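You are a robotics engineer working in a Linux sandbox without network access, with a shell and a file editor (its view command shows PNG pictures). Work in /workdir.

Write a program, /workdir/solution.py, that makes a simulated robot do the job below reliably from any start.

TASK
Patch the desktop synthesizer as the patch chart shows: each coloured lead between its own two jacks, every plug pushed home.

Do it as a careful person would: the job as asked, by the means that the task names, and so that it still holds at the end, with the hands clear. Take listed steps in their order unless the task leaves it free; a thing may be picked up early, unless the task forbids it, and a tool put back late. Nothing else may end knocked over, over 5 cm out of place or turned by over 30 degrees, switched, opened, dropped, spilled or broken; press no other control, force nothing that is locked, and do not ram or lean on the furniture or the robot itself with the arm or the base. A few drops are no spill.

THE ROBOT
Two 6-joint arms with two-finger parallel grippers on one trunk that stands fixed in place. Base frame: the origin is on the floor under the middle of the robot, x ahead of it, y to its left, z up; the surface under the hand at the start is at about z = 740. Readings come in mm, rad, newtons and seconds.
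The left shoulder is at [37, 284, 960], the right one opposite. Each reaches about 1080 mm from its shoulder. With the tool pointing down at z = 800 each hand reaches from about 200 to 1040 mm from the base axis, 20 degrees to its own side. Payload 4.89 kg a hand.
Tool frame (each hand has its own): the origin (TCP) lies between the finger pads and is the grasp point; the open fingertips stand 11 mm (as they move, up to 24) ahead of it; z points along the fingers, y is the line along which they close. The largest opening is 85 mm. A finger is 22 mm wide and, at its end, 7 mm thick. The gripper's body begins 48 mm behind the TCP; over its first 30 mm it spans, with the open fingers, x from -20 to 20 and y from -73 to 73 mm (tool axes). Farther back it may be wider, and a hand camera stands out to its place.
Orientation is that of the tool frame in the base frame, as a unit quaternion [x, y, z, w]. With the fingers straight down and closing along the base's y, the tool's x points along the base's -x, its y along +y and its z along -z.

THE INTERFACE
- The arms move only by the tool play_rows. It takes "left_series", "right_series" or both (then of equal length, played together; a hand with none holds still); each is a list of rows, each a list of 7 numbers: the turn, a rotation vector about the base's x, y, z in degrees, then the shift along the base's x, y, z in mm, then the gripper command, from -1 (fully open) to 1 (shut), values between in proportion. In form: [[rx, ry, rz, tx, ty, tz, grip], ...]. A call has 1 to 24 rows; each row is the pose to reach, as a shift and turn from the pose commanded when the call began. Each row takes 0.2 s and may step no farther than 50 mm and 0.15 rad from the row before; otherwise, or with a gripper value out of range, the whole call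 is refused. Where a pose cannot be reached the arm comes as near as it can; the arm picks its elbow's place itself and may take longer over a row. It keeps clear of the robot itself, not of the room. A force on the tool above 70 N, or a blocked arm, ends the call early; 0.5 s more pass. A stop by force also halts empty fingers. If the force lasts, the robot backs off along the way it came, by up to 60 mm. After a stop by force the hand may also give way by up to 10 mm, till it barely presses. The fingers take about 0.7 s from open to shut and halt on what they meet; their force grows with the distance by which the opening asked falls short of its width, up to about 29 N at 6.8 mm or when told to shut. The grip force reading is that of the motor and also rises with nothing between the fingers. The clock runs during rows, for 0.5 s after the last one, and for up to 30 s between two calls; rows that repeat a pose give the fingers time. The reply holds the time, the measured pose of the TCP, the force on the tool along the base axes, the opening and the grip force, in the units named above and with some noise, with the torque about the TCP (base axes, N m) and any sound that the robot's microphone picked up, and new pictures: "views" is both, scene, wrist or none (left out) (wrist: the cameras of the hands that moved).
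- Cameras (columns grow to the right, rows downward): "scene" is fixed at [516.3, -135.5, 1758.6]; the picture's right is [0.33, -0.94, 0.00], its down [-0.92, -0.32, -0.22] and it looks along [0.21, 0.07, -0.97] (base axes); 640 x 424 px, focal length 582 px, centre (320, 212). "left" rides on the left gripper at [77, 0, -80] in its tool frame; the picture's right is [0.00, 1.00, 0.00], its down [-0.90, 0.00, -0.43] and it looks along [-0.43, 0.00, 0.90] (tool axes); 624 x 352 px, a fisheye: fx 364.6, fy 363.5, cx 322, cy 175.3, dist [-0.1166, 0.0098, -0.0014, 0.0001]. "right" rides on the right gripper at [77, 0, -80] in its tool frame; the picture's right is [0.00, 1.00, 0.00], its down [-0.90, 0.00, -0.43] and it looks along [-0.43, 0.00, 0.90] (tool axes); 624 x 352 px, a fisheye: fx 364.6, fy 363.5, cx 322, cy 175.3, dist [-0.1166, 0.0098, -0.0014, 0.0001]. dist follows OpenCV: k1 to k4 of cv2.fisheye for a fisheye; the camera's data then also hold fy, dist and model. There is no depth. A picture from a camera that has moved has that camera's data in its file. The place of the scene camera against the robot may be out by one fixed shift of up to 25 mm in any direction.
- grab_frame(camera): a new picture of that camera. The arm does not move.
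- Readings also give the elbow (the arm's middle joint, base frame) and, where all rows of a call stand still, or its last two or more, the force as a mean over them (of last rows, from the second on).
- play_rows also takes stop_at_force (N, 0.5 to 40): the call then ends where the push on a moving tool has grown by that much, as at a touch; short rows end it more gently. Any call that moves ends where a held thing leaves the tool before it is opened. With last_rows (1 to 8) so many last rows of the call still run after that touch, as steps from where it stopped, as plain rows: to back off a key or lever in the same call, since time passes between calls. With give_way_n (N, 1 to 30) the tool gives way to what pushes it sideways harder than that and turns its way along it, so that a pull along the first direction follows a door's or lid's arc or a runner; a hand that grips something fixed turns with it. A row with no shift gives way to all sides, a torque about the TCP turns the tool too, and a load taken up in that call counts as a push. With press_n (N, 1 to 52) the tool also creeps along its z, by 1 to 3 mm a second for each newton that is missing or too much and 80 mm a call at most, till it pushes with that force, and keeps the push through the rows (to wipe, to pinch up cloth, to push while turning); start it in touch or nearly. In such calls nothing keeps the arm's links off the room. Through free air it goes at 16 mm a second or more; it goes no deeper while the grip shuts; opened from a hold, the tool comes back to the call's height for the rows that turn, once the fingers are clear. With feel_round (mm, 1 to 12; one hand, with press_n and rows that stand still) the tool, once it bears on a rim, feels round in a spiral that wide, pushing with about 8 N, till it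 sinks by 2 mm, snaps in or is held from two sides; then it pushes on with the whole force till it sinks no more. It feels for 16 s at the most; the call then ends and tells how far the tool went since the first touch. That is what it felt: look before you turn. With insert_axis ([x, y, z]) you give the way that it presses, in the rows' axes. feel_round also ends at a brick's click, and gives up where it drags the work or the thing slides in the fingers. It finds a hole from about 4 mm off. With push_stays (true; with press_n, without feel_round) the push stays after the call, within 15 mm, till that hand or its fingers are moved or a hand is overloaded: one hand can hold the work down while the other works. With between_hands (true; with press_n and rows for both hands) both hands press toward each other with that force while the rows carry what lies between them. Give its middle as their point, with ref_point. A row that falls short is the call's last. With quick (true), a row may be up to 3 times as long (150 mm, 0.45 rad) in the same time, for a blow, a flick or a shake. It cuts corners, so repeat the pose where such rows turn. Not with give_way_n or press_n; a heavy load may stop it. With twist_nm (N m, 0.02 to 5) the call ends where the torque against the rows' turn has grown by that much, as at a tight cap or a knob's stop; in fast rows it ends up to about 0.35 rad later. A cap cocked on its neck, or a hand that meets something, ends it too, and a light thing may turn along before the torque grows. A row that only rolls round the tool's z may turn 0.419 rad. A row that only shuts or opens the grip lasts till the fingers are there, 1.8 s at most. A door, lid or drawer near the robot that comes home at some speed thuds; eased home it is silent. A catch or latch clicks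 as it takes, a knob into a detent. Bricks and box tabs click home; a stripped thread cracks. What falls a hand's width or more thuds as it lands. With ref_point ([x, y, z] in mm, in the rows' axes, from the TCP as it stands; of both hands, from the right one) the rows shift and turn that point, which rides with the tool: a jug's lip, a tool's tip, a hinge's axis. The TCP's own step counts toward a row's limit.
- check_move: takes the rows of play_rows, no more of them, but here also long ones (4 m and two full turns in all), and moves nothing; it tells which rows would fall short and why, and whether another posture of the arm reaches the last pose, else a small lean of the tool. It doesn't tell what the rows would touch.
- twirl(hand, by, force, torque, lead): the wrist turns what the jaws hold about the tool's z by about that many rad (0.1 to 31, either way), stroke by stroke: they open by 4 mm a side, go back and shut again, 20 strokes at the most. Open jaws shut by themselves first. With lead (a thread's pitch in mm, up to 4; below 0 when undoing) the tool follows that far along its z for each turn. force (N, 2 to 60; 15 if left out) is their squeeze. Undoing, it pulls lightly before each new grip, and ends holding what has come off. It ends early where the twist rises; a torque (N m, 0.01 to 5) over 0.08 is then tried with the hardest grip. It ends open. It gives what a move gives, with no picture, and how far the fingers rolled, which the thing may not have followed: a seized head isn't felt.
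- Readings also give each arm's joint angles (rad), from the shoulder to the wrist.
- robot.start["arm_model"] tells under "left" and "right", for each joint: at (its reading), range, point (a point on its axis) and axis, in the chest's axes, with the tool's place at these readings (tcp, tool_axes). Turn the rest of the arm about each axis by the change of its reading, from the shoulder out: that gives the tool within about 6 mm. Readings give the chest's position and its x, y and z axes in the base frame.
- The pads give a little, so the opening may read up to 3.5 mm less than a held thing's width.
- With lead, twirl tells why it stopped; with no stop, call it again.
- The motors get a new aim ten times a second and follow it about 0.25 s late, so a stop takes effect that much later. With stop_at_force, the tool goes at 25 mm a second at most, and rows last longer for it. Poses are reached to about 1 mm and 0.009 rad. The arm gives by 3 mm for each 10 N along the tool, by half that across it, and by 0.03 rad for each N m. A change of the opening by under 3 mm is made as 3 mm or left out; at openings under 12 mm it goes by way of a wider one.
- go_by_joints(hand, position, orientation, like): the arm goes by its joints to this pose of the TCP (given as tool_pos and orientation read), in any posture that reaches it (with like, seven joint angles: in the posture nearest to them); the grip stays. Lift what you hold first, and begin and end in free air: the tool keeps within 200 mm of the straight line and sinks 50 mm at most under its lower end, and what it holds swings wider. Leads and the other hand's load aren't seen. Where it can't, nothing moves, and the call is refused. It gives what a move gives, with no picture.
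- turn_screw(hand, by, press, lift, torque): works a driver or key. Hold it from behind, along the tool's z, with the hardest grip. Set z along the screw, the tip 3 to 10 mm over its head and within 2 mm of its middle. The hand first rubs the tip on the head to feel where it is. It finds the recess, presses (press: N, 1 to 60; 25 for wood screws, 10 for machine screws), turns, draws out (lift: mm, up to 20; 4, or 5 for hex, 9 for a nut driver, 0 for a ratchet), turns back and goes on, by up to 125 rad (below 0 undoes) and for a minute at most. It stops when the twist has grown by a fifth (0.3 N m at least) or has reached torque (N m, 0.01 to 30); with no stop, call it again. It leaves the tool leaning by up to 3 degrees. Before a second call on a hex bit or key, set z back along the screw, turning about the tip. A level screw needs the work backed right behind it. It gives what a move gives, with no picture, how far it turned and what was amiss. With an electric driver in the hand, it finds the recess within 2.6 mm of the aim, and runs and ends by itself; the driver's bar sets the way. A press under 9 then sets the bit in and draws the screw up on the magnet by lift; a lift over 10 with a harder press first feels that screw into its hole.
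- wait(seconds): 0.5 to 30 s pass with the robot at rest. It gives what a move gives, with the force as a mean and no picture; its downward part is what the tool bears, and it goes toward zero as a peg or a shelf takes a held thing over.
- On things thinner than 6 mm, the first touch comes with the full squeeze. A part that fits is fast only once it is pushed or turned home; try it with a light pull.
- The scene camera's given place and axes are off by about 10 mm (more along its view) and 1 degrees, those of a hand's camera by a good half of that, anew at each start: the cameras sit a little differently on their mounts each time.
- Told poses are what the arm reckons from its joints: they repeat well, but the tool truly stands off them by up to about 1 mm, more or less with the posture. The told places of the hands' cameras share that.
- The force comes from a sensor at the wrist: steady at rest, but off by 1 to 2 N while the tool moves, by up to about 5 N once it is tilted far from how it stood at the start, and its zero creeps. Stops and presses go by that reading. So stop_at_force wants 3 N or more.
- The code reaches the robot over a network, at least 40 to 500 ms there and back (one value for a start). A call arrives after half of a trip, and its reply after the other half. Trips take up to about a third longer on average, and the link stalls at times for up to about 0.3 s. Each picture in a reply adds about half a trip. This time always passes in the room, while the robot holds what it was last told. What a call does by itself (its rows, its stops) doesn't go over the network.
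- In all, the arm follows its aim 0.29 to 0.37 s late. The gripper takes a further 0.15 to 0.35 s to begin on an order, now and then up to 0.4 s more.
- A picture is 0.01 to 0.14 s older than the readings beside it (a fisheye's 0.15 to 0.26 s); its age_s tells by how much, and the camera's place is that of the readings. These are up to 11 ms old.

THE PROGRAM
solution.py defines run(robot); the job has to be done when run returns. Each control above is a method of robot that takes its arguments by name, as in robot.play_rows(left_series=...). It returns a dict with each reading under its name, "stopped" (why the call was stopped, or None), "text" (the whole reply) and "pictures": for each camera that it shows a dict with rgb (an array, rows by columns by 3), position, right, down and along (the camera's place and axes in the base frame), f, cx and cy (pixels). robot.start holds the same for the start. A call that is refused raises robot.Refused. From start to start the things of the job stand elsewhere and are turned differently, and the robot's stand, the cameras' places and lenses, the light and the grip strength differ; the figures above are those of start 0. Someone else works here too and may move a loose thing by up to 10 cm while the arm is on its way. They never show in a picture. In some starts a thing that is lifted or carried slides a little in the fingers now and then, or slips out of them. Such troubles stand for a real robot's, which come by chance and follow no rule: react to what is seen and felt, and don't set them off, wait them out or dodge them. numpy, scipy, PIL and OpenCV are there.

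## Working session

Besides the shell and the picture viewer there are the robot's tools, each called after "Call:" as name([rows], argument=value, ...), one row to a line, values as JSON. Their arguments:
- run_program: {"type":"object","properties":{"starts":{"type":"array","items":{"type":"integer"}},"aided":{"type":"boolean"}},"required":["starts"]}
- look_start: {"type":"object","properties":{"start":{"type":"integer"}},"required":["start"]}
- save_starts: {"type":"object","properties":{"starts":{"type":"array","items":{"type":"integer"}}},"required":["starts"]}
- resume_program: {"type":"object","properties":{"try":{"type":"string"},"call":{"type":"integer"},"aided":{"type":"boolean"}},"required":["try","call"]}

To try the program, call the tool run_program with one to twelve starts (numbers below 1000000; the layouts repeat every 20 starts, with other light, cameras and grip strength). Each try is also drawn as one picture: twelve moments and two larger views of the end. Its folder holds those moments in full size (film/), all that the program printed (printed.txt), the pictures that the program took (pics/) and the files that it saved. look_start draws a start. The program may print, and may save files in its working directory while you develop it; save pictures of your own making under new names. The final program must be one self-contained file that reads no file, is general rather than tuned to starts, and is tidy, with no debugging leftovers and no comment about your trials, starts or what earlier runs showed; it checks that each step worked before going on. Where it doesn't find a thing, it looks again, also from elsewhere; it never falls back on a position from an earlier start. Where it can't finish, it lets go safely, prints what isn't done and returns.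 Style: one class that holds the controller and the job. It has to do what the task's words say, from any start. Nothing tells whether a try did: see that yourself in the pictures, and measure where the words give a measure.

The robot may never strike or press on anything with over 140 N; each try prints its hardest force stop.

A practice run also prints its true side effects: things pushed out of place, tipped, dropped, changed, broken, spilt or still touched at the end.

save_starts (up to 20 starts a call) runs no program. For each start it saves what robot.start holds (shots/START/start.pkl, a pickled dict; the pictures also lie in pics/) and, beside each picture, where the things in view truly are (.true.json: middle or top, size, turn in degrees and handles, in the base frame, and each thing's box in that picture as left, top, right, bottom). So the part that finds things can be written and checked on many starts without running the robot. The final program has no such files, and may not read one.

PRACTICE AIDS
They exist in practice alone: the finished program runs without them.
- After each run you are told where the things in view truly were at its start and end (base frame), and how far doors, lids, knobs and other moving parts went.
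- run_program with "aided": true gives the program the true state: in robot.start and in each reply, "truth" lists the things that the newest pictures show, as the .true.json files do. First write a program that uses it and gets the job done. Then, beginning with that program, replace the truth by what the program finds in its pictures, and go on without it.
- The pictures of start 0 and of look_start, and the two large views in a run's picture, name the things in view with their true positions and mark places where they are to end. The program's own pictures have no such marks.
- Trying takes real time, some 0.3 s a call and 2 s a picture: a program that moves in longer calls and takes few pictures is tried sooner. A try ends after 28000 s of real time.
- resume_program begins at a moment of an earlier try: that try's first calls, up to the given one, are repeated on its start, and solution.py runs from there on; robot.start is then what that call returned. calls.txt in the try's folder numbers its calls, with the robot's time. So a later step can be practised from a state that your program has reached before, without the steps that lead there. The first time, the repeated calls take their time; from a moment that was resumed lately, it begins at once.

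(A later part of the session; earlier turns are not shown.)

```bash
cd /workdir && cat p0_head.py
```

```text
"""Patch the desktop synthesizer as its chart shows. Lengths are in mm, forces in N, angles in degrees."""
from itertools import combinations, permutations, product
from types import SimpleNamespace

import cv2
import numpy as np
from scipy.optimize import least_squares, minimize
from scipy.spatial.transform import Rotation

HANDS = ("left", "right")
SIDE, OTHER = {"left": 1.0, "right": -1.0}, {"left": "right", "right": "left"}
UP, LEVEL = np.array([0.0, 0.0, 1.0]), np.array([1.0, 1.0, 0.0])
TOOL_DOWN = np.diag([-1.0, 1.0, -1.0])
CAMERA_AT = np.array([77.0, 0.0, -80.0])
CAMERA_AXES = Rotation.from_euler("YZ", [-25.5, 90], degrees=True).as_matrix()
WIDE, NARROW, TIGHT, LOOSE, SLIT, SHUT = 85.0, 24.0, 18.5, 15.5, 8.0, 0.0
FINGER_TIP, FINGER_HALF = 24.3, 11.0

TABLE = 740.0
SYNTH_HALF = np.array([90.0, 162.0, 25.0])
JACKS = list(product(range(7), range(2)))
JACK_AT = np.array([[-12.0 - 48.0 * row, 42.0 * (3 - column), 0.0] for column, row in JACKS])
CHART_LEAN = 30.0
CHART_DOTS = np.array([[0.0, 55.4 * (3 - column), 203.5 - 63.5 * row] for column, row in JACKS])
FEET = np.array([[x, y, -50.0] for x in (-65, 65) for y in (-125, 125)])
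DESK_HALF, DESK_DEPTH = 490.0, 352.0  # how far the desk reaches beside and before the chart

COLOURS = ("red", "blue", "yellow", "green", "white")
PIN, BODY, BOOT, PLUG_RADIUS = 14.0, 24.0, 10.0, 5.9
LOOP = 205.0  # how far a lead that is folded in two reaches behind its plugs
SPAN = 340.0  # how far apart a lead's plugs may be held
TETHER = 250.0  # how far a loose plug may lie from the jack that the lead's other end goes to
HANG = 345.0  # how far a lead hangs below the plug by which it is held
PECKS = [(0, 0)] + [(way * x, y) for x, y in ((1.4, 0), (2.8, 0), (4.2, 0), (0.7, 1.3), (0.7, -1.3),
                                              (2.1, 1.3), (2.1, -1.3), (5.6, 0)) for way in (-1, 1)]
SWEEPS = (None, 180, 90, 270, 150)  # for each try at a jack, the side from which it is swept beforehand
SLANTS_TO_PLUG, SLANTS_TO_MOVE = (50, 45, 55, 60, 39, 33, 27), (10, 0, 20, -10, 30, -20, 40, 50, 60)


# Geometry

def unit(v):
    v = np.asarray(v, float)
    return v / np.maximum(length(v)[..., None], 1e-9)


def length(v):
    return np.linalg.norm(v, axis=-1)


def turn(axes, *degrees):
    angles = np.stack(np.broadcast_arrays(*degrees), -1)
    matrices = Rotation.from_euler(axes, angles.reshape(-1, len(axes)), degrees=True).as_matrix()
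    return matrices.reshape(angles.shape[:-1] + (3, 3))


def from_rotvec(v):
    return Rotation.from_rotvec(v).as_matrix()


def rotvec(matrix):
    return Rotation.from_matrix(matrix).as_rotvec()


def ramp(value, zero, one):
    return np.clip((value - zero) / (one - zero), 0, 1)


def circle(count):
    around = np.arange(count) * 2 * np.pi / count
    return np.stack([np.cos(around), np.sin(around), 0 * around], 1)


def sphere(count):
    z = np.linspace(-1, 1, count)
    around = np.arange(count) * np.pi * (3 - np.sqrt(5))
    return np.stack([np.sqrt(1 - z * z) * np.cos(around), np.sqrt(1 - z * z) * np.sin(around), z], 1)


def plane_points(origin, axes, half_x, half_y, step):
    """A raster of points on the plane through origin that the first two axes span."""
    a, b = np.meshgrid(np.arange(-half_x, half_x + step / 2, step),
                       np.arange(-half_y, half_y + step / 2, step), indexing="ij")
    return origin + a[..., None] * axes[:, 0] + b[..., None] * axes[:, 1]


def box(origin, axes, low, high):
    low, high = np.array(low, float), np.array(high, float)
    return origin + axes @ (low + high) / 2, axes, (high - low) / 2


def box_distance(boxes, points):
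    """Signed distance from each point to the nearest box."""
    nearest = np.full(points.shape[:-1], np.inf)
    for centre, axes, half in boxes:
        beyond = abs((points - centre) @ axes) - half
        nearest = np.minimum(nearest, length(np.maximum(beyond, 0)) + np.minimum(beyond.max(-1), 0))
    return nearest


# The hand and the arm

def hand_shape(opening):
    """Spheres (x, y, z, radius in the tool frame) that cover the finger pads, and the rest of the hand."""
    half = opening / 2
    tip = FINGER_TIP - 13.3 * ramp(opening, 11, WIDE) ** 2
    pads = [(x, side * (half + y), tip - z, 0) for x in (-FINGER_HALF, FINGER_HALF) for side in (-1, 1)
            for y, z in ((0, 0), (7, 0), (0, 9), (7, 6), (13, 9))]
    rest = [(x, side * (half + y), tip - z, 3) for x in (-10, 10) for side in (-1, 1)
            for y in (2, 12) for z in (20, 29, 38)]
    rest += [(x, side * y, z, 9) for x in (-11, 11) for side in (-1, 1) for z in np.arange(-24, -100, -10.0)
             for y in np.linspace(half + 6, np.interp(z, [-70, -24], [58 + half / 5, half + 21]), 4)]
    rest += [(0, 0, z, 41) for z in (-95, -120, -145, -170)] + [(0, 0, z, 54) for z in (-205, -242)]
    rest += [(83, 0, -98, 21), (60, 0, -110, 14)]
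    rest += [(-46, y, z, 12) for y in (-11, 11) for z in (-94, -113)]
    return np.array(pads, float), np.array(rest, float)


def arm_posture(shoulder, side, tcp, axes):
    """For tool poses: the arm's azimuth and three wrist angles, its stretch, and points along the wrist."""
    wrist = tcp - 242 * axes[..., 2]
    out = wrist - shoulder
    azimuth = np.degrees(np.arctan2(out[:, 1], out[:, 0]) + side * np.arcsin(np.minimum(133.3 / length(out[:, :2]), 1)))
    plane = turn("z", azimuth)
    angles = Rotation.from_matrix(plane.transpose(0, 2, 1) @ axes @ TOOL_DOWN).as_euler("YXZ", degrees=True)
    bend = wrist - 99.7 * turn("ZY", azimuth, angles[:, 0])[..., 0]
    forearm = bend + side * 133.3 * plane[..., 1]
    links = np.stack([(wrist + bend) / 2, bend, (bend + forearm) / 2, forearm,
                      forearm + 90 * unit(shoulder - forearm)], 1)
    return np.column_stack([azimuth, angles]), length(forearm - shoulder), links


def gaze(eye, target, yaw):
    """Tool pose that puts the hand camera at eye, looking at target, the hand facing yaw."""
    along = unit(target - eye)
    right = turn("z", yaw)[:, 1]
    right = unit(right - along * (right @ along))
    axes = np.array([right, np.cross(along, right), along]).T @ CAMERA_AXES.T
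    return eye - axes @ CAMERA_AT, axes


def hold_on_plug(slant, depth, back=2.0):
    """A plug's shoulder and pin direction in the tool frame, for fingers that slant toward its pin.

    The pads' leading corner reaches depth past the plug's axis; the other stays back behind its shoulder.
    """
    pin, across = turn("y", -slant)[:, [0, 2]].T
    along = np.array([FINGER_HALF, 0, FINGER_TIP]) @ pin + back
    beside = np.array([-FINGER_HALF, 0, FINGER_TIP]) @ across - depth
    return SimpleNamespace(shoulder=along * pin + beside * across, pin=pin)


def tool_pose(hold, shoulder, pin, side):
    """The tool pose that brings a held plug to shoulder and pin, with the fingers closing along side."""
    there, here = (np.array([p, s, np.cross(p, s)]).T for p, s in ((pin, side), (hold.pin, [0, 1, 0])))
    axes = there @ here.T
    return shoulder - axes @ hold.shoulder, axes


def pin_pose(site, depth, offset=(0, 0)):
    """The tool pose that has the held plug's tip at a depth under a jack's mouth, and off its middle by offset."""
    return tool_pose(site.hold, site.mouth + site.axes @ [*offset, PIN - depth], -UP, site.axes[:, 1])


# Cameras

def make_view(picture):
    """A picture with its camera's told pose and lens."""
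    u, _, vt = np.linalg.svd(np.array([picture["right"], picture["down"], picture["along"]], float).T)
    return SimpleNamespace(
        rgb=picture["rgb"], pos=np.array(picture["position"], float), axes=u @ vt,
        focal=np.array([picture["f"], picture.get("fy", picture["f"])]),
        centre=np.array([picture["cx"], picture["cy"]]),
        dist=picture["dist"] if picture.get("model") == "fisheye" else None)


def remounted(view, mount):
    """The view with its camera shifted and turned on its mount."""
    return SimpleNamespace(**{**vars(view), "pos": view.pos + view.axes @ mount[:3],
                              "axes": view.axes @ from_rotvec(np.radians(mount[3:]))})


def project(view, points):
    """The pixels at which a view shows some points."""
    local = (points - view.pos) @ view.axes
    radius = np.maximum(np.hypot(local[..., 0], local[..., 1]), 1e-9)
    angle = np.minimum(np.arctan2(radius, local[..., 2]), 1.4)
    spread = np.tan(angle) if view.dist is None else angle * np.polyval([*view.dist[::-1], 1], angle ** 2)
    return local[..., :2] * (spread / radius)[..., None] * view.focal + view.centre


def sample(image, pixels, outside=0):
    flat = pixels.astype(np.float32).reshape(-1, 2)
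    grid = np.resize(flat, (len(flat) // 1024 + 1, 1024, 2))
    values = cv2.remap(image, grid, None, cv2.INTER_LINEAR, borderValue=(outside,) * 4)
    return values.reshape((-1,) + image.shape[2:])[:len(flat)].reshape(pixels.shape[:-1] + image.shape[2:])


def peaks(response, points, window, least):
    """Local maxima of a raster, placed to a fraction of its step."""
    top = (response >= cv2.dilate(response, np.ones((window, window), np.uint8))) & (response > least)
    top[[0, -1]] = top[:, [0, -1]] = False
    i, j = np.nonzero(top)
    found = points[i, j]
    for di, dj in ((1, 0), (0, 1)):
        before, at, after = response[i - di, j - dj], response[i, j], response[i + di, j + dj]
        shift = (before - after) / (2 * (before + after - 2 * at) - 1e-9)
        found = found + shift[:, None] * (points[di, dj] - points[0, 0])
    return found


def disc(radius):
    return cv2.getStructuringElement(cv2.MORPH_ELLIPSE, (2 * int(radius) + 1,) * 2)


# The synthesizer: its pose is [x, y, z of the panel, yaw]

def jack_points(synth):
    return synth[:3] + JACK_AT @ turn("z", synth[3]).T


def wall_distance(synth, points):
    """How far points lie outside the synthesizer as seen from above; below zero inside."""
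    return box_distance([(synth[:3], turn("z", synth[3]), SYNTH_HALF * [1, 1, 100])], points)


def loop_distance(plugs, points):
    """How far points lie from the middle line of a lead that is folded in two."""
    start, pin = np.mean([plug.middle for plug in plugs], axis=0), unit(sum(plug.pin for plug in plugs))
    behind = np.clip((start - points) @ pin, 0, LOOP - 20)
    return length((points - start + behind[..., None] * pin) * LEVEL)


def find_rings(view, points, step, least):
    """The middles of bright jack rings on a raster of points."""
    grey = sample(np.log(view.rgb.mean(2, dtype=np.float32) + 10), project(view, points), 3.5)
    radius = np.hypot(*np.meshgrid(*[np.arange(-int(11 / step), int(11 / step) + 1) * step] * 2))
    ring = (ramp(radius, 8 + step / 2, 8 - step / 2) * ramp(radius, 2.2 - step / 2, 2.2 + step / 2)).astype(np.float32)
    ring -= ring.mean()
    mean = cv2.blur(grey, ring.shape)
    spread = np.sqrt(np.maximum(cv2.blur(grey * grey, ring.shape) - mean * mean, 0.01))
    response = cv2.filter2D(grey, -1, ring) / (spread * ring.std() * ring.size)
    return peaks(response, points, 2 * int(7.5 / step) + 1, least)


def find_synth(view, around, reach):
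    """Search a view for the grid of jacks; gives how many jacks support it, and the pose."""
    rings = find_rings(view, plane_points(around, np.eye(3), *reach, 1.5), 1.5, 0.7)
    grey = view.rgb.mean(2, dtype=np.float32)
    best = (0, None)
    gaps = rings[:, None] - rings[None]
    for a, b in zip(*np.nonzero(abs(length(gaps) - 42) < 3)):
        yaw = np.degrees(np.arctan2(-gaps[a, b, 0], gaps[a, b, 1]))
        for offset in JACK_AT if abs(yaw) < 60 else ():
            synth = np.append(rings[a] - turn("z", yaw) @ offset, yaw)
            for _ in range(2):
                distance = length(jack_points(synth)[:, None] - rings)
                hit = distance.min(1) < 7
                if hit.sum() < 4:
                    break
                model, seen = JACK_AT[hit] @ [1, 1j, 0], rings[distance.argmin(1)[hit]] @ [1, 1j, 0]
                spin = np.angle(np.vdot(model - model.mean(), seen - seen.mean()))
                middle = seen.mean() - model.mean() * np.exp(1j * spin)
                synth = np.array([middle.real, middle.imag, around[2], np.degrees(spin)])
            else:
                # The bright name strip behind the far row, and the dark panel before it, fix row and column.
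                strip, panel = (sample(grey, project(view, jack_points(synth)[::2] + turn("z", synth[3]) @ [x, y, 0]))
                                for x, y in ((33, 15), (16, 12)))
                support = hit.sum() + 0.5 * np.sum(strip > 1.5 * panel + 5)
                if support > best[0]:
                    best = (support, synth)
    return best


def jack_sightings(view, synth, within=17, least=0.82):
    """Indices and pixels of the jacks that a view shows near where they are expected."""
    axes = turn("z", synth[3])
    rings = find_rings(view, plane_points(synth[:3] + axes @ [-36, 0, 0], axes, 54, 156, 0.5), 0.5, least)
    if not len(rings):
        return np.zeros(0, int), np.zeros((0, 2))
    distance = length(jack_points(synth)[:, None] - rings)
    index = np.flatnonzero(distance.min(1) < within)
    return index, project(view, rings[distance.argmin(1)[index]])


def follow_synth(view, synth, index, pixels):
    """The synthesizer's pose, slid and turned on the desk to suit some sighted jacks."""
    def moved(x):
        return synth + [x[0], x[1], 0, x[2]]

    def misfit(x):
        return np.append(project(view, jack_points(moved(x))[index]) - pixels, x * [0.05, 0.05, 0.2])

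    return moved(least_squares(misfit, np.zeros(3), loss="soft_l1", f_scale=1.5).x)


def calibrate(views, synth):
    """The camera's true seat on the hand, and the synthesizer's pose, from several views of its jacks."""
    # A first look that missed an outer column may have put the grid one column off.
    synth = max((synth + [*turn("z", synth[3]) @ [0, y, 0], 0] for y in (0, -42, 42)),
                key=lambda pose: sum(len(jack_sightings(view, pose)[0]) for view in views))
    mount = np.zeros(6)
    for _ in range(2):
        seen = [(view, *jack_sightings(remounted(view, mount), synth)) for view in views]

        def misfit(x):
            jacks = jack_points(x[6:])
            errors = [(project(remounted(view, x[:6]), jacks[index]) - pixels).ravel() for view, index, pixels in seen]
            return np.concatenate(errors + [x[:3] / 30, x[3:6] / 3, [3 * (x[8] - TABLE - 2 * SYNTH_HALF[2])]])

        fit = least_squares(misfit, np.concatenate([mount, synth]), loss="soft_l1", f_scale=0.3)
        mount, synth = fit.x[:6], fit.x[6:]
    columns = {JACKS[jack][0] for _, index, _ in seen for jack in index}
    good = len(columns) == 7 and sum(len(index) >= 4 for _, index, _ in seen) >= 3 and np.median(abs(fit.fun)) < 0.5
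    return mount, synth, good


def finger_offset(view, tcp, axes):
    """How far along the tool's y the middle between the fingers appears to lie, by their mirrored edges."""
    across, shifts, out = np.arange(-20, 20.01, 0.1), np.arange(-2.5, 2.51, 0.05), np.arange(3, 15, 0.1)
    flank = tcp + np.stack(np.broadcast_arrays(FINGER_HALF, across, np.arange(-5.0, 22)[:, None]), -1) @ axes.T
    image = sample(np.log(view.rgb.astype(np.float32) + 12), project(view, flank))
    image = cv2.GaussianBlur(image, (0, 0), 2, sigmaY=0.1)
    edges = np.sqrt(np.median(length(np.gradient(image, axis=1)), axis=0))
    match = [np.corrcoef(np.interp(y - out, across, edges), np.interp(y + out, across, edges))[0, 1] for y in shifts]
    return shifts[np.argmax(match)] if max(match) > 0.6 else 0.0


def colour_cast(views, synth):
    """What white looks like to a camera, taken from the jack rings."""
    rims = jack_points(synth)[:, None] + 5.2 * circle(12)
    colours = np.concatenate([sample(view.rgb, project(view, rims)).reshape(-1, 3) for view in views])
    colours = colours[(colours.max(1) < 250) & (colours.max(1) > 110)].astype(np.float32)
    return np.median(colours / colours[:, :1], axis=0)


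# Colours and the chart: its pose is [x, y of the card's lower edge, yaw]

def shades(view):
    """Per pixel: the balanced red, green and blue, and how warm and how lime the hue is."""
    balanced = cv2.GaussianBlur(view.rgb.astype(np.float32), (0, 0), 0.6) / view.cast
    r, g, b = np.moveaxis(balanced / np.percentile(balanced[..., 0], 85), 2, 0)
    total = r + g + b + 0.1
    return r, g, b, (r - g) / total, (g - b) / total


def likeness(view, colour):
    """Per pixel, how much it has a lead's colour."""
    r, g, b, warm, lime = shades(view)
    if colour == "white":
        like = ramp(abs(warm) + abs(lime), 0.18, 0.06) * ramp(b, 0.36, 0.56)
    elif colour == "red":
        like = ramp(warm - 1.2 * abs(lime), 0.02, 0.2)
    elif colour == "blue":
        like = ramp(-lime - 0.3 * warm, 0.02, 0.16) * ramp(b - r, 0.05, 0.16)
    elif colour == "green":
        like = ramp(np.minimum(-warm, 1.5 * lime), -0.02, 0.14)
    else:
        like = ramp(lime - 0.7 * abs(warm), 0.11, 0.19)
    return (like * ramp(r + g + b, 0.1, 0.3)).astype(np.float32)


def paleness(view):
    """Per pixel, how much paler it is than the desk round it; NaN in glare and where all is pale."""
    balanced = np.minimum(cv2.GaussianBlur(view.rgb.astype(np.float32), (0, 0), 0.6) / view.cast, 255) + 4
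    tint = np.log(balanced.max(2) / balanced.min(2))
    around = cv2.medianBlur(np.clip(tint * 150, 0, 255).astype(np.uint8), 2 * int(22 * view.scale) + 1) / 150
    pale = ramp((around - tint) / np.maximum(around - 0.1, 0.1), 0.12, 0.45)
    pale *= ramp(balanced[..., 2] / np.percentile(balanced[..., 0], 85), 0.1, 0.2)
    # The blurred edge of a blue or green lead on the wood looks pale, too.
    pale *= 1 - cv2.dilate(ramp(np.maximum(likeness(view, "blue"), likeness(view, "green")), 0.2, 0.6), disc(2))
    glare = cv2.morphologyEx(((pale > 0.3) | (around < 0.25)).astype(np.uint8), cv2.MORPH_OPEN, disc(14 * view.scale))
    return np.where((around < 0.25) | (glare > 0), np.nan, pale).astype(np.float32)


def open_desk(view, colour):
    """Per pixel, 1 where it shows the wooden desk or the lead of that colour."""
    r, _, _, warm, lime = shades(view)
    wood = (r > 0.3) & (warm > 0.03) & (warm < 0.25) & (lime > 0.04) & (likeness(view, "yellow") < 0.5)
    own = cv2.dilate((likeness(view, colour) > 0.5).astype(np.uint8), disc(2)) > 0
    return ((wood | own) & (view.fingers == 0)).astype(np.float32)


def chart_frame(chart):
    return np.array([chart[0], chart[1], TABLE + 54]), turn("ZY", chart[2], CHART_LEAN)


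def read_chart(view, synth):
    """The chart's pose and, for each colour, the two jacks that it marks; None where that isn't plain."""
    bright = np.log(cv2.GaussianBlur(view.rgb.max(2).astype(np.float32), (0, 0), 1) + 10)
    rim = CHART_DOTS[:, None] + circle(6)[:, [2, 0, 1]] * np.array([6.5, 14])[:, None, None, None]

    def contrast(chart, shifts=np.zeros((1, 3))):
        origin, axes = chart_frame(chart)
        levels = sample(bright, project(view, origin + rim @ axes.T + shifts[:, None, None, None]), 4)
        return np.clip(np.mean(levels[:, 0] - levels[:, 1], -1), -0.2, 0.6).mean(-1)

    shifts = plane_points(np.zeros(3), np.eye(3), 120, 160, 5).reshape(-1, 3)
    guesses = [np.array([synth[0] + 180, synth[1], yaw]) for yaw in (-10, -5, 0, 5, 10)]
    scores = np.array([contrast(guess, shifts) for guess in guesses])
    best, shift = np.unravel_index(scores.argmax(), scores.shape)
    start = guesses[best] + shifts[shift]
    chart = minimize(lambda x: -contrast(x)[0], start, method="Nelder-Mead",
                     options={"initial_simplex": start + np.vstack([np.zeros(3), 3 * np.eye(3)]), "maxfev": 150}).x
    origin, axes = chart_frame(chart)
    dots = CHART_DOTS[:, None] + circle(6)[:, [2, 0, 1]] * np.array([1.5, 6])[:, None, None, None]
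    patch = {}
    for colour in COLOURS:
        fill = sample(likeness(view, colour), project(view, origin + dots @ axes.T)).mean(-1).min(0)
        first, second, third = np.argsort(-fill)[:3]
        if fill[second] < 0.5 or fill[third] > 0.7 * fill[second]:
            return None
        patch[colour] = sorted([int(first), int(second)])
    return (chart, patch) if len(set(sum(patch.values(), []))) == 2 * len(COLOURS) else None


# Plugs: a sight is a view and its likeness to one colour, NaN where the view can't tell

def plug_at(shoulder, pin, **more):
    return SimpleNamespace(shoulder=shoulder, pin=pin, middle=shoulder - BODY / 2 * pin, **more)


def credit(plugs):
    """How plainly the first of some plugs was seen."""
    return plugs[0].credit if plugs else 0


def outline_match(sights, shoulders, pins, step):
    """Seen coverage, expected coverage and weights round plug poses: each is poses by sights by samples."""
    s, t = (a.ravel() for a in np.meshgrid(np.arange(-44, PIN + 12, step * 1.3), np.arange(-10, 10.1, step)))
    results = []
    for view, like in sights:
        ray = unit(shoulders - 15 * pins - view.pos)
        cosine = np.sum(ray * pins, -1, keepdims=True)
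        sine = np.sqrt(np.maximum(1 - cosine ** 2, 0.04))
        points = shoulders[:, None] + s[:, None] * pins[:, None] + t[:, None] * unit(np.cross(pins, ray))[:, None]
        cap = np.sqrt(np.maximum(PLUG_RADIUS ** 2 - t ** 2, 0)) * abs(cosine)
        body = np.minimum(PLUG_RADIUS - abs(t), (BODY / 2 - abs(s + BODY / 2)) * sine + cap)
        tail = np.minimum(np.interp(s, [-BODY - BOOT - 1, -BODY - BOOT, -BODY], [1.8, 2.4, 3.6]) - abs(t), -s - 12)
        seen = sample(like, project(view, points), np.nan)
        metal = (s > 0) & (s < PIN + 2) & (abs(t) < 2.5) & (body < 0)
        weight = np.isfinite(seen) * sine * np.interp(s, [-44, -34, 6, 10], [0.2, 1, 1, 0.5]) * ~metal
        results.append((np.nan_to_num(seen), ramp(np.maximum(body, tail), -0.6 * step, 0.6 * step), weight))
    return np.moveaxis(np.array(results), 0, 2)


def overlap(seen, expected, weight):
    common, either = (np.sum(join(seen, expected) * weight, (-2, -1)) for join in (np.minimum, np.maximum))
    return common / (either + 0.01 * seen.shape[-1])


def fit_outline(sights, pose, steps, prior):
    """Fit the parameters of pose(x), which gives shoulder and pin, to a plug's outlines."""
    def misfit(x):
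        shoulder, pin = pose(x)
        seen, expected, weight = outline_match(sights, shoulder[None], pin[None], 1.0)
        return np.concatenate([((seen - expected) * np.sqrt(weight)).ravel(), prior(x)])

    def slopes(x):
        return np.array([(misfit(x + d) - misfit(x - d)) / (2 * d.max()) for d in np.diag(steps)]).T

    shoulder, pin = pose(least_squares(misfit, np.zeros(len(steps)), slopes, x_scale=steps, max_nfev=20, xtol=1e-3).x)
    match = outline_match(sights, shoulder[None], pin[None], 1.0)
    return plug_at(shoulder, pin, score=overlap(*match)[0], scores=overlap(*match[:, :, :, None])[0])


def fit_plug(sights, shoulder, pin, floor):
    """Refine a loose plug's pose; it is taken to lie flat on the floor where that fits about as well."""
    middle = shoulder - BODY / 2 * pin

    def free(x):
        direction = unit(pin + x[3:])
        return middle + x[:3] + BODY / 2 * direction, direction

    def flat(x):
        direction = turn("z", x[2]) @ unit(pin * LEVEL)
        return np.array([middle[0] + x[0], middle[1] + x[1], floor + PLUG_RADIUS]) + BODY / 2 * direction, direction

    plug = fit_outline(sights, free, [0.4] * 3 + [0.02] * 3, lambda x: [*0.02 * x[:3], x[3:] @ pin])
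    middle, pin = plug.middle, plug.pin
    if middle[2] < floor + PLUG_RADIUS + 4 and abs(pin[2]) < 0.25:
        lying = fit_outline(sights, flat, [0.4, 0.4, 1], lambda x: 0.02 * x)
        lying.free = plug  # dev
        if lying.score > plug.score - 0.035 or middle[2] < floor + PLUG_RADIUS + 2.4 * (abs(pin[2]) < 0.08):
            return lying
    return plug


def orient_plug(sights, middle, floor):
    """The plug pose about a point that fits the sights best."""
    pins = np.tile(np.vstack([sphere(200), circle(36)]), (3, 1))
    shoulders = middle + pins * np.repeat([8, 12, 16], len(pins) // 3)[:, None]
    lowest = shoulders[:, 2] + np.minimum(PIN * pins[:, 2], -(BODY + BOOT) * pins[:, 2])
    score = overlap(*outline_match(sights, shoulders, pins, 2.0))
    score -= 0.04 * np.maximum(floor - lowest, 0) + 0.05 * abs(pins[:, 2])
    first = score.argmax()
    second = np.where(pins @ pins[first] < 0, score, -1).argmax()
    return max((fit_plug(sights, shoulders[i], pins[i], floor) for i in (first, second)), key=lambda plug: plug.score)


def cable_offset(sights, plug):
    """How far off a plug's line its cable runs, a little behind the boot."""
    offsets = np.arange(-8, 8.1, 0.5)[:, None] * unit(np.cross(UP, plug.pin))
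    points = plug.shoulder - np.arange(38, 47.0)[:, None, None] * plug.pin - UP + offsets
    fill = np.nan_to_num([sample(like, project(view, points), np.nan) for view, like in sights]).mean((0, 1))
    return offsets[np.argmax(np.convolve(fill, np.ones(7) / 7, "same") - 0.02 * length(offsets))]


def thick_spots(sights, around, reach, allowed):
    """Points where the sights agree on something as thick as a plug, the likeliest first."""
    points = plane_points(np.array([*around[:2], TABLE + PLUG_RADIUS]), np.eye(3), *reach, 1.5)
    offsets = np.vstack([np.zeros(3), 3.5 * sphere(12)])
    rise = np.arange(0, 130, 2.0)
    found = []
    for view, like in sights:
        flat = np.nan_to_num(sample(like, project(view, points), np.nan))
        blobs = cv2.GaussianBlur(flat, (0, 0), 2.8) - 0.7 * cv2.GaussianBlur(flat, (0, 0), 9)
        for blob in peaks(blobs, points, 11, 0.28):
            line = blob + rise[:, None] * (view.pos - blob) / (view.pos - blob)[2]
            fill = np.mean([sample(other, project(eye, line[:, None] + offsets), np.nan) for eye, other in sights], 2)
            support = (np.where(np.isnan(fill), 0, fill - 0.45).sum(0) + 0.15 * (rise == 0)) * allowed(line)
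            if support.max() > 0.3:
                found.append((support.max(), line[support.argmax()]))
    spots = []
    for _, point in sorted(found, key=lambda item: -item[0]):
        if all(length(point - other) > 13 for other in spots):
            spots.append(point)
    return spots
```

```bash
cd /workdir && sed -n 1,400p p1_job.py
```

```text
class Patcher:
    """Drives the two arms and does the job. A step that fails raises RuntimeError and is tried afresh."""

    def __init__(self, robot):
        self.robot = robot
        self.readings = dict(robot.start)
        chest, chest_axes = np.array(robot.start["chest position"]), np.array(robot.start["chest axes"]).T
        self.shoulder = {hand: chest + chest_axes @ [60, 420 * SIDE[hand], 0] for hand in HANDS}
        self.aim = {hand: self.pose(hand) for hand in HANDS}
        self.opening = dict.fromkeys(HANDS, WIDE)
        self.hold = dict.fromkeys(HANDS)
        self.mount = dict.fromkeys(HANDS, np.zeros(6))
        self.cast = dict.fromkeys(HANDS, np.ones(3, np.float32))
        self.synth = self.chart = None
        self.patch = {}
        self.plugged = set()
        self.strayed = set()
        self.proud = {}
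        self.lying = {colour: [] for colour in COLOURS}
        self.mistaken = {colour: [] for colour in COLOURS}
        self.blocked = {colour: [] for colour in COLOURS}
        self.laid = {colour: [] for colour in COLOURS}
        self.desk_views = []
        self.failures = 0
        self.first_place = self.taken_from = self.anchor = None

    def note(self, *words):
        pass

    # Readings and plain moves

    def pose(self, hand):
        return (np.array(self.readings[hand + "_tool_pos"], float),
                Rotation.from_quat(self.readings[hand + "_orientation"]).as_matrix())

    def force(self, hand):
        return np.array(self.readings.get(hand + "_mean force", self.readings[hand + "_contact_force"]), float)

    def send(self, series, **options):
        """One call of rows, given as a list of poses for each hand that moves; gives the reply's text."""
        for hand, poses in series.items():
            (tcp, axes), grip = self.aim[hand], 1 - 2 * self.opening[hand] / WIDE
            options[hand + "_series"] = [[*np.degrees(rotvec(a @ axes.T)).tolist(), *(p - tcp).tolist(), grip]
                                         for p, a in poses]
        try:
            self.readings = dict(self.robot.play_rows(**options))
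        except self.robot.Refused as refusal:
            raise RuntimeError(f"a move was refused ({refusal})") from refusal
        if self.readings["stopped"] or any(length(self.pose(h)[0] - poses[-1][0]) > 30 for h, poses in series.items()):
            self.aim.update({hand: self.pose(hand) for hand in series})
            raise RuntimeError(f"a move fell short ({self.readings['stopped']})")
        self.aim.update({hand: poses[-1] for hand, poses in series.items()})
        return self.readings["text"]

    def play(self, hand, poses, rest=0, picture=False, rows=24, **options):
        """Run the hand through poses, one a row and so many rows a call, and rest for some rows at the last."""
        poses = list(poses) + list(poses[-1:]) * rest
        heard = ""
        while poses:
            part, poses = poses[:rows], poses[rows:]
            heard += self.send({hand: part}, **options, **({"views": "wrist"} if picture and not poses else {}))
        return heard

    def glide(self, hand, goal, step=20, **options):
        """Move straight to a pose."""
        tcp, axes = self.aim[hand]
        spin = rotvec(goal[1] @ axes.T)
        count = int(max(1, np.ceil(length(goal[0] - tcp) / step), np.ceil(length(spin) / 0.12)))
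        shares = np.arange(1, count + 1) / count
        return self.play(hand, [(tcp + (goal[0] - tcp) * k, from_rotvec(spin * k) @ axes) for k in shares], **options)

    def shift(self, hand, by, step=20, **options):
        return self.glide(hand, (self.aim[hand][0] + by, self.aim[hand][1]), step, **options)

    def set_fingers(self, hand, opening):
        self.opening[hand] = opening
        self.play(hand, [self.aim[hand]], rest=3)

    # What stands in the way

    def room(self):
        """Boxes round everything that the hands must keep off."""
        panel, axes = self.synth[:3], turn("z", self.synth[3])
        chart = np.array([self.synth[0] + 110, self.synth[1], 0]) if self.chart is None else self.chart
        foot, leaning = chart_frame(chart)
        upright, spare = turn("z", chart[2]), 70 * (self.chart is None)
        return [box(TABLE * UP, np.eye(3), [0, -2000, -500], [2000, 2000, 0]),
                box(panel, axes, SYNTH_HALF * [-1, -1, -2], SYNTH_HALF * [1, 1, 0]),
                box(panel, axes, [44, -140, 0], [66, 140, 15]),
                box(foot, upright, [-10, -225 - spare, -54], [200, 225 + spare, 0]),
                box(foot, leaning, [0, -212 - spare, 0], [120, 212 + spare, 303]),
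                box(foot, upright, [190, -2000, -54], [400, 2000, 1500]),
                box(foot, upright, [-600, DESK_HALF, -54], [200, 2000, 60]),
                box(foot, upright, [-600, -2000, -54], [200, -DESK_HALF, 60]),
                box(foot, upright, [-70, DESK_HALF + 60, 0], [200, 2000, 300])]

    def standing_plugs(self, height=BODY + BOOT, jacks=None):
        mouths = jack_points(self.synth)
        return [box(mouths[jack], np.eye(3), [-5, -5, 0], [5, 5, height]) for jack in jacks or self.plugged]

    def arches(self):
        """Boxes round the space in which the cables of the seated plugs arch."""
        mouths, axes = jack_points(self.synth), turn("z", self.synth[3])
        heights = {jack: 80 * len(self.seated(colour)) for colour in self.patch for jack in self.seated(colour)}
        return [box(mouths[jack], axes, [-45, -55, 0], [height * 0.8, 55, height]) for jack, height in heights.items()]

    def margins(self, hand, poses, opening, boxes, hold=None):
        """For each pose: room left to the joints' limits, to the finger pads, and to the rest of hand and wrist."""
        tcp, axes = (np.array(part) for part in zip(*poses))
        angles, stretch, links = arm_posture(self.shoulder[hand], SIDE[hand], tcp, axes)
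        joints = np.min([812 - stretch, stretch - 260, 168 - abs(angles[:, 3]), 66 - abs(angles[:, 2]),
                         85 - abs(angles[:, 1])], axis=0)
        pads, rest = hand_shape(opening)
        if hold is not None:
            pads = np.vstack([pads, [[*hold.shoulder + s * hold.pin, r] for s, r in ((PIN, 0), (0, 5), (-BODY, 5))]])
        pads, rest = ((box_distance(boxes, tcp[:, None] + part[:, :3] @ axes.transpose(0, 2, 1)) - part[:, 3]).min(1)
                      for part in (pads, rest))
        return joints, pads, np.minimum(rest, box_distance(boxes, links).min(1) - 56)

    def within_reach(self, hand, pose):
        """The pose, drawn toward the arm's shoulder as far as it takes to reach it."""
        tcp, axes = pose
        poses = [(tcp + by * unit((self.shoulder[hand] - tcp) * [1, 1, 0.5]), axes) for by in range(0, 250, 10)]
        return poses[np.minimum(self.margins(hand, poses, SHUT, [])[0], 10).argmax()]

    def route(self, hand, goal, over, back):
        """Closely spaced poses to a goal, by way of a detour over and back toward the shoulder."""
        tcp, axes = (np.array(part) for part in zip(self.aim[hand], goal))
        angles = arm_posture(self.shoulder[hand], SIDE[hand], tcp, axes)[0]
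        t = np.linspace(0, 1, 81)
        along = ramp(t, 0.1, 0.9) if over else t
        places = tcp[0] + along[:, None] * (tcp[1] - tcp[0])
        places += (back * np.sin(np.pi * along))[:, None] * unit((self.shoulder[hand] - places) * LEVEL)
        if over:
            top = tcp[:, 2].max() + over
            places[:, 2] = np.interp(t, [0, 0.25, 0.75, 1], [tcp[0, 2], top, top, tcp[1, 2]])
        between = angles[0] + along[:, None] * (angles[1] - angles[0])
        return list(zip(places, turn("z", between[:, 0]) @ turn("YXZ", *between[:, 1:].T) @ TOOL_DOWN))

    def spare(self, hand, poses):
        """For each pose, room left to: the joints' limits, pads, rest of hand, arching cables, a held lead's length."""
        opening, hold = max(self.opening[hand], self.readings[hand + "_opening"]), self.hold[hand]
        cables = np.minimum(*self.margins(hand, poses, opening, self.arches(), hold)[1:])
        slack = np.full(len(poses), SPAN)
        if hold is not None and self.anchor is not None:
            tail = hold.shoulder - (BODY + BOOT) * hold.pin
            slack -= [length(tcp + axes @ tail - self.anchor) for tcp, axes in poses]
        return np.minimum([*self.margins(hand, poses, opening, self.room(), hold), cables, slack], 1000)

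    def clear_part(self, hand, line):
        """As many of the first poses of a line as keep clear of all but the cables."""
        spare = np.delete(self.spare(hand, line), 3, 0)
        return line[:np.cumprod(np.all(spare >= np.minimum(spare[:, :1], 0) - 1, 0)).sum()]

    def gates(self, hand, pose):
        """For a pose among the cables: poses outside that lie straight back from it, along the fingers first."""
        tcp, axes = pose
        if self.spare(hand, [pose])[3, 0] >= 0:
            return []
        back = -axes[:, 2]
        lines = [self.clear_part(hand, [(tcp + by * unit(way), axes) for by in range(0, 300, 10)])
                 for way in (back, back + UP, back + 0.4 * axes[:, 1], back - 0.4 * axes[:, 1], UP)]
        outside = [self.spare(hand, line)[3] >= 0 for line in lines]
        return [line[out.argmax()] for line, out in zip(lines, outside) if out.any()] or lines[-1][:11][-1:]

    def rise(self, hand, force):
        """Lift the hand above the cables, as far as it can go."""
        tcp, axes = self.aim[hand]
        line = [(tcp + height * UP, axes) for height in np.arange(0, max(self.synth[2] + 250 - tcp[2], 1), 10)]
        self.play(hand, self.clear_part(hand, line)[1:], stop_at_force=force)

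    def withdraw(self, hand):
        """Draw the hand out from among the cables; where one has caught on it, go back and try another way."""
        start = self.aim[hand]
        gates = self.gates(hand, start)
        for gate in gates:
            try:
                self.glide(hand, gate, 10, stop_at_force=5)
                if self.hold[hand] is None:
                    self.rise(hand, 5)
                return
            except RuntimeError:
                self.note("caught", self.aim[hand][0] - start[0], self.force(hand))
                self.glide(hand, start, 10)
        if gates:
            self.rise(hand, 20)

    def plan_route(self, hand, goal):
        """The path with the smallest detour that keeps clear."""
        best = (-np.inf, None, None)
        for over, back in sorted(product((0, 1, 50, 110, 190), (0, 70, -70, 150)), key=lambda d: 2 * d[0] + abs(d[1])):
            path = self.route(hand, goal, over, back)
            spare = self.spare(hand, path[::2])
            ends = np.minimum(spare[:, 0], spare[:, -1]) - 1
            lack = np.minimum(spare.min(1) - np.minimum(ends, [0, 25, 25, 0, 0]), 0) @ [1, 1, 1, 0.3, 1]
            passable = np.all((spare.min(1) >= np.minimum(ends, [-4, 0, 0, 0, 0]))[:3])
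            if passable and (lack > best[0] + 2 or lack == 0):
                best = (lack, path, (over, back))
            if lack == 0:
                break
        if best[1] is None:
            raise RuntimeError(f"the {hand} hand has no free way")
        if best[0] < -3 or self.hold[hand] is not None: self.note("    route", best[0], best[2])
        return best[1]

    def travel(self, hand, goal, step=45, **options):
        """Go to a pose through free air, among the cables only straight in and out, and with a lead only gently."""
        self.withdraw(hand)
        gate = (self.gates(hand, goal) + [goal])[0]
        tcp, axes = (np.array(part) for part in zip(*self.plan_route(hand, gate)))
        spins = rotvec(axes[1:] @ axes[:-1].transpose(0, 2, 1))
        cost = np.cumsum(np.maximum(length(np.diff(tcp, axis=0)) / step, length(spins) / 0.135))
        marks = np.interp(np.linspace(0, cost[-1], int(cost[-1]) + 2)[1:], np.append(0, cost), np.arange(len(tcp)))
        index = np.minimum(marks.astype(int), len(spins) - 1)
        rows = [(tcp[i] + share * (tcp[i + 1] - tcp[i]), from_rotvec(share * spins[i]) @ axes[i])
                for i, share in zip(index, marks - index)]
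        if self.hold[hand] is not None:
            self.play(hand, rows, rows=6, stop_at_force=8)
        elif gate is goal:
            return self.play(hand, rows, **options)
        else:
            self.play(hand, rows)
        self.glide(hand, goal, 15, **options)

    def park(self, hand):
        """Put the hand aside. It first points down over the desk, so as to carry off no lead that hangs on it."""
        place = self.shoulder[hand] * [0, 1, 0] + [450, 50 * SIDE[hand], TABLE + 330]
        if length(self.aim[hand][0] - place) > 5:
            if self.plugged:
                self.travel(hand, self.within_reach(hand, (self.beside_synth(hand) + 290 * UP, TOOL_DOWN)), rest=3)
            self.travel(hand, (place, TOOL_DOWN))

    def take_over(self, hand):
        """Get the other hand out of this one's way."""
        self.park(OTHER[hand])

    # Looking

    def view(self, hand, distance):
        """The hand camera's newest picture, with the place of its own fingers in it."""
        told = make_view(self.readings["pictures"][hand])
        view = remounted(told, self.mount[hand])
        view.told, view.cast, view.scale = told, self.cast[hand], view.focal[0] / distance
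        tcp, axes = self.pose(hand)
        half = self.readings[hand + "_opening"] / 2
        tip = hand_shape(2 * half)[0][0, 2]
        view.fingers = np.zeros(view.rgb.shape[:2], np.uint8)
        for side in (-1, 1):
            finger = [(x, side * (half + y), tip - z) for x in (-12, 12)
                      for y, z in ((0, -1), (8, -1), (14, 8), (0, 40), (16, 40))]
            link = [(x, side * (half + y), z) for x in (-18, 18)
                    for y, z in ((3, -16), (25, -16), (-half, -45), (45, -55))]
            for part in (finger, link):
                outline = project(view, tcp + np.array(part) @ axes.T).astype(np.int32)
                cv2.fillConvexPoly(view.fingers, cv2.convexHull(outline), 1)
        return view

    def look(self, hand, target, distance, direction, yaw=0):
        """Take a picture of a target from as near to a direction and distance as the arm and the room allow."""
        self.take_over(hand)
        self.withdraw(hand)
        self.opening[hand] = WIDE
        direction = unit(direction)
        ways = np.vstack([direction, sphere(160)])
        choices = list(product(ways[ways[:, 2] > 0.25], (1, 1.2, 1.5, 2), (0, -35, 35, -70, 70)))
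        eyes = np.array([target + way * distance * far for way, far, _ in choices])
        poses = [gaze(eye, target, yaw + swing) for eye, (_, _, swing) in zip(eyes, choices)]
        joints, pads, rest = self.margins(hand, poses, WIDE, self.room() + self.arches())
        lines = target + np.linspace(0.08, 1, 24)[:, None] * (eyes - target)[:, None]
        blocked = box_distance(self.room()[1:], lines).min(1) < 7
        cost = np.array([np.degrees(np.arccos(min(way @ direction, 1))) + 50 * (far - 1) + 0.12 * abs(swing)
                         for way, far, swing in choices]) + 40 * blocked
        cost[(joints < 5) | (np.minimum(pads, rest) < 18)] = np.inf
        if not np.isfinite(cost.min()):
            raise RuntimeError(f"the {hand} hand can't look at {target.round()}")
        self.travel(hand, poses[cost.argmin()], rest=2, picture=True)
        return self.view(hand, length(eyes[cost.argmin()] - target))

    def sight(self, view, colour):
        """A view with its likeness to a colour, leaving out the fingers and, for white, the lettered panel."""
        like = paleness(view) if colour == "white" else likeness(view, colour)
        like[view.fingers > 0] = np.nan
        if colour == "white":
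            edge = np.concatenate([np.linspace(a, b, 9) for a, b in (([-1, -1], [-1, 1]), ([1, -1], [1, 1]))])
            rim = np.array([[*(SYNTH_HALF[:2] * xy), z] for xy in edge for z in (-50, 0)])
            outline = project(view, self.synth[:3] + rim @ turn("z", self.synth[3]).T).astype(np.int32)
            cv2.fillConvexPoly(like, cv2.convexHull(outline), np.nan)
        return view, like

    def jack_field(self):
        return jack_points(self.synth).mean(0)

    def locate_synth(self):
        """Find the synthesizer in the first pictures, or else from other places."""
        around = np.array([720.0, 0.0, TABLE + 2 * SYNTH_HALF[2]])
        pictures = list(self.robot.start["pictures"].values())
        for hand, x in product(HANDS, (520, 640)):
            support, synth = max((find_synth(make_view(p), around, (300, 500)) for p in pictures), key=lambda s: s[0])
            if support >= 8:
                return synth
            self.glide(hand, (np.array([x, 200 * SIDE[hand], TABLE + 380]), TOOL_DOWN), 45, rest=2, picture=True)
            pictures = [self.readings["pictures"][hand]]
        raise RuntimeError("the synthesizer wasn't found")

    def look_at_synth(self, hand):
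        """Look down on the jacks, and follow the synthesizer if it isn't where it was thought to be."""
        free = [jack for jack in range(len(JACKS)) if jack not in self.plugged]
        for distance, direction in ((260, [-0.25, 0, 1]), (300, [-0.8, 0, 0.8]), (420, [-0.25, 0, 1])):
            view = self.look(hand, self.jack_field(), distance, direction, self.synth[3])
            found = find_synth(view, self.synth[:3], (200, 300))[1]
            options = [(pose, *jack_sightings(view, pose, 12)) for pose in (self.synth, found) if pose is not None]
            pose, index, pixels = max(options, key=lambda o: np.isin(o[1], free).sum() + 1.5 * (o[0] is self.synth))
            if np.isin(index, free).sum() >= 0.7 * len(free) - 1:
                self.note("relocated", self.synth, follow_synth(view, pose, index, pixels), len(index))
                self.synth = follow_synth(view, pose, index, pixels)
                return view
        raise RuntimeError("the jacks aren't to be seen")

    def calibrate_camera(self, hand):
        """Measure how a hand camera sits and what white looks like to it, from four views of the jacks."""
        for distance in (200, 230, 260):
            views = [self.look_at_synth(hand)]
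            side, axes = SIDE[hand], turn("z", self.synth[3])
            for direction, yaw in (([-0.4, 0.5 * side, 0.8], -55 * side), ([-0.85, -0.1 * side, 0.5], 0),
                                   ([-0.3, -0.5 * side, 0.8], 10 * side)):
                views.append(self.look(hand, self.jack_field(), distance, axes @ direction, self.synth[3] + yaw))
            mount, synth, good = calibrate([view.told for view in views], self.synth)
            self.note("calibrated", hand, mount, synth, good)
            if good:
                self.mount[hand], self.synth = mount, synth
                self.cast[hand] = colour_cast([remounted(view.told, mount) for view in views], synth)
                return
        raise RuntimeError(f"the {hand} camera couldn't be calibrated")

    def study_chart(self, hand):
        """Read the chart, from other places if it isn't plain from the first."""
        for height, sideways in ((150, 0), (190, 0.25), (110, -0.25)):
            target = self.synth[:3] + [230, 0, height]
            found = read_chart(self.look(hand, target, 340, [-0.95, sideways, 0.3]), self.synth)
            if found:
                self.chart, self.patch = found
                self.note("chart", *found)
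                return

    # Finding plugs

    def floor_under(self, point):
        return self.synth[2] if wall_distance(self.synth, point) < 0 else TABLE

    def seated(self, colour):
        return [jack for jack in self.patch[colour] if jack in self.plugged]

    def open_space(self, points):
        """How far points lie from where no loose plug can be: inside things, or on the chart's coloured card."""
        room = self.room()
        return np.minimum(box_distance(room + self.standing_plugs(60), points), box_distance(room[4:5], points) - 30)

    def is_loose_plug(self, plug):
        """Whether a fit lies in the open and is borne out by two views at least."""
        return plug.score > 0.6 and np.sum(plug.scores > 0.5) >= 2 and self.open_space(plug.middle) > 2

    def loose_plugs(self, views, colour, around, reach):
        """The plugs of a colour that the views show outside the jacks, the plainest first."""
        sights = [self.sight(view, colour) for view in views]
        spots = thick_spots(sights, around, reach, lambda points: self.open_space(points) > 3.5)
        fits = [orient_plug(sights, spot, self.floor_under(spot)) for spot in spots[:6]]
        for fit in fits:
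            doubted = any(length(fit.middle - spot) < 25 for spot in self.mistaken[colour])
            fit.credit = (fit.score + fit.scores.mean()) / 2 - 0.15 * doubted
        plugs = []
        for plug in sorted(fits, key=lambda fit: -fit.credit):
            self.note("  candidate", colour, plug)
            plain = plug.credit > min(0.7, credit(plugs) - 0.12)
            if plain and self.is_loose_plug(plug) and all(length(plug.middle - other.middle) > 11 for other in plugs):
                plugs.append(plug)
        return plugs[:2 - len(self.seated(colour))]

    def nearer_hand(self, point):
        return "left" if point[1] > self.synth[1] else "right"

    def beside_synth(self, hand):
        return np.array([self.synth[0] - 50, self.synth[1] + 280 * SIDE[hand], TABLE])

    def overview(self, target):
        """Three views of a part of the desk."""
        hand = self.nearer_hand(target)
        side = SIDE[hand]
        views = [self.look(hand, target, 330, direction) for direction in
                 ([-0.55, -0.1 * side, 0.8], [-0.1, -0.3 * side, 1], [-0.3, 0.45 * side, 0.85])]
        self.desk_views += views
        return views

    def search(self, colour):
        """Look for a lead's loose plugs: where they are expected, then all over the desk."""
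        places = [self.beside_synth(hand) for hand in HANDS] + [self.jack_field() - [60, 0, 0]]
        if self.lying[colour]:
            expected = np.mean([plug.middle for plug in self.lying[colour]], axis=0)
            places = [expected] + sorted(places, key=lambda place: length(place - expected))
```

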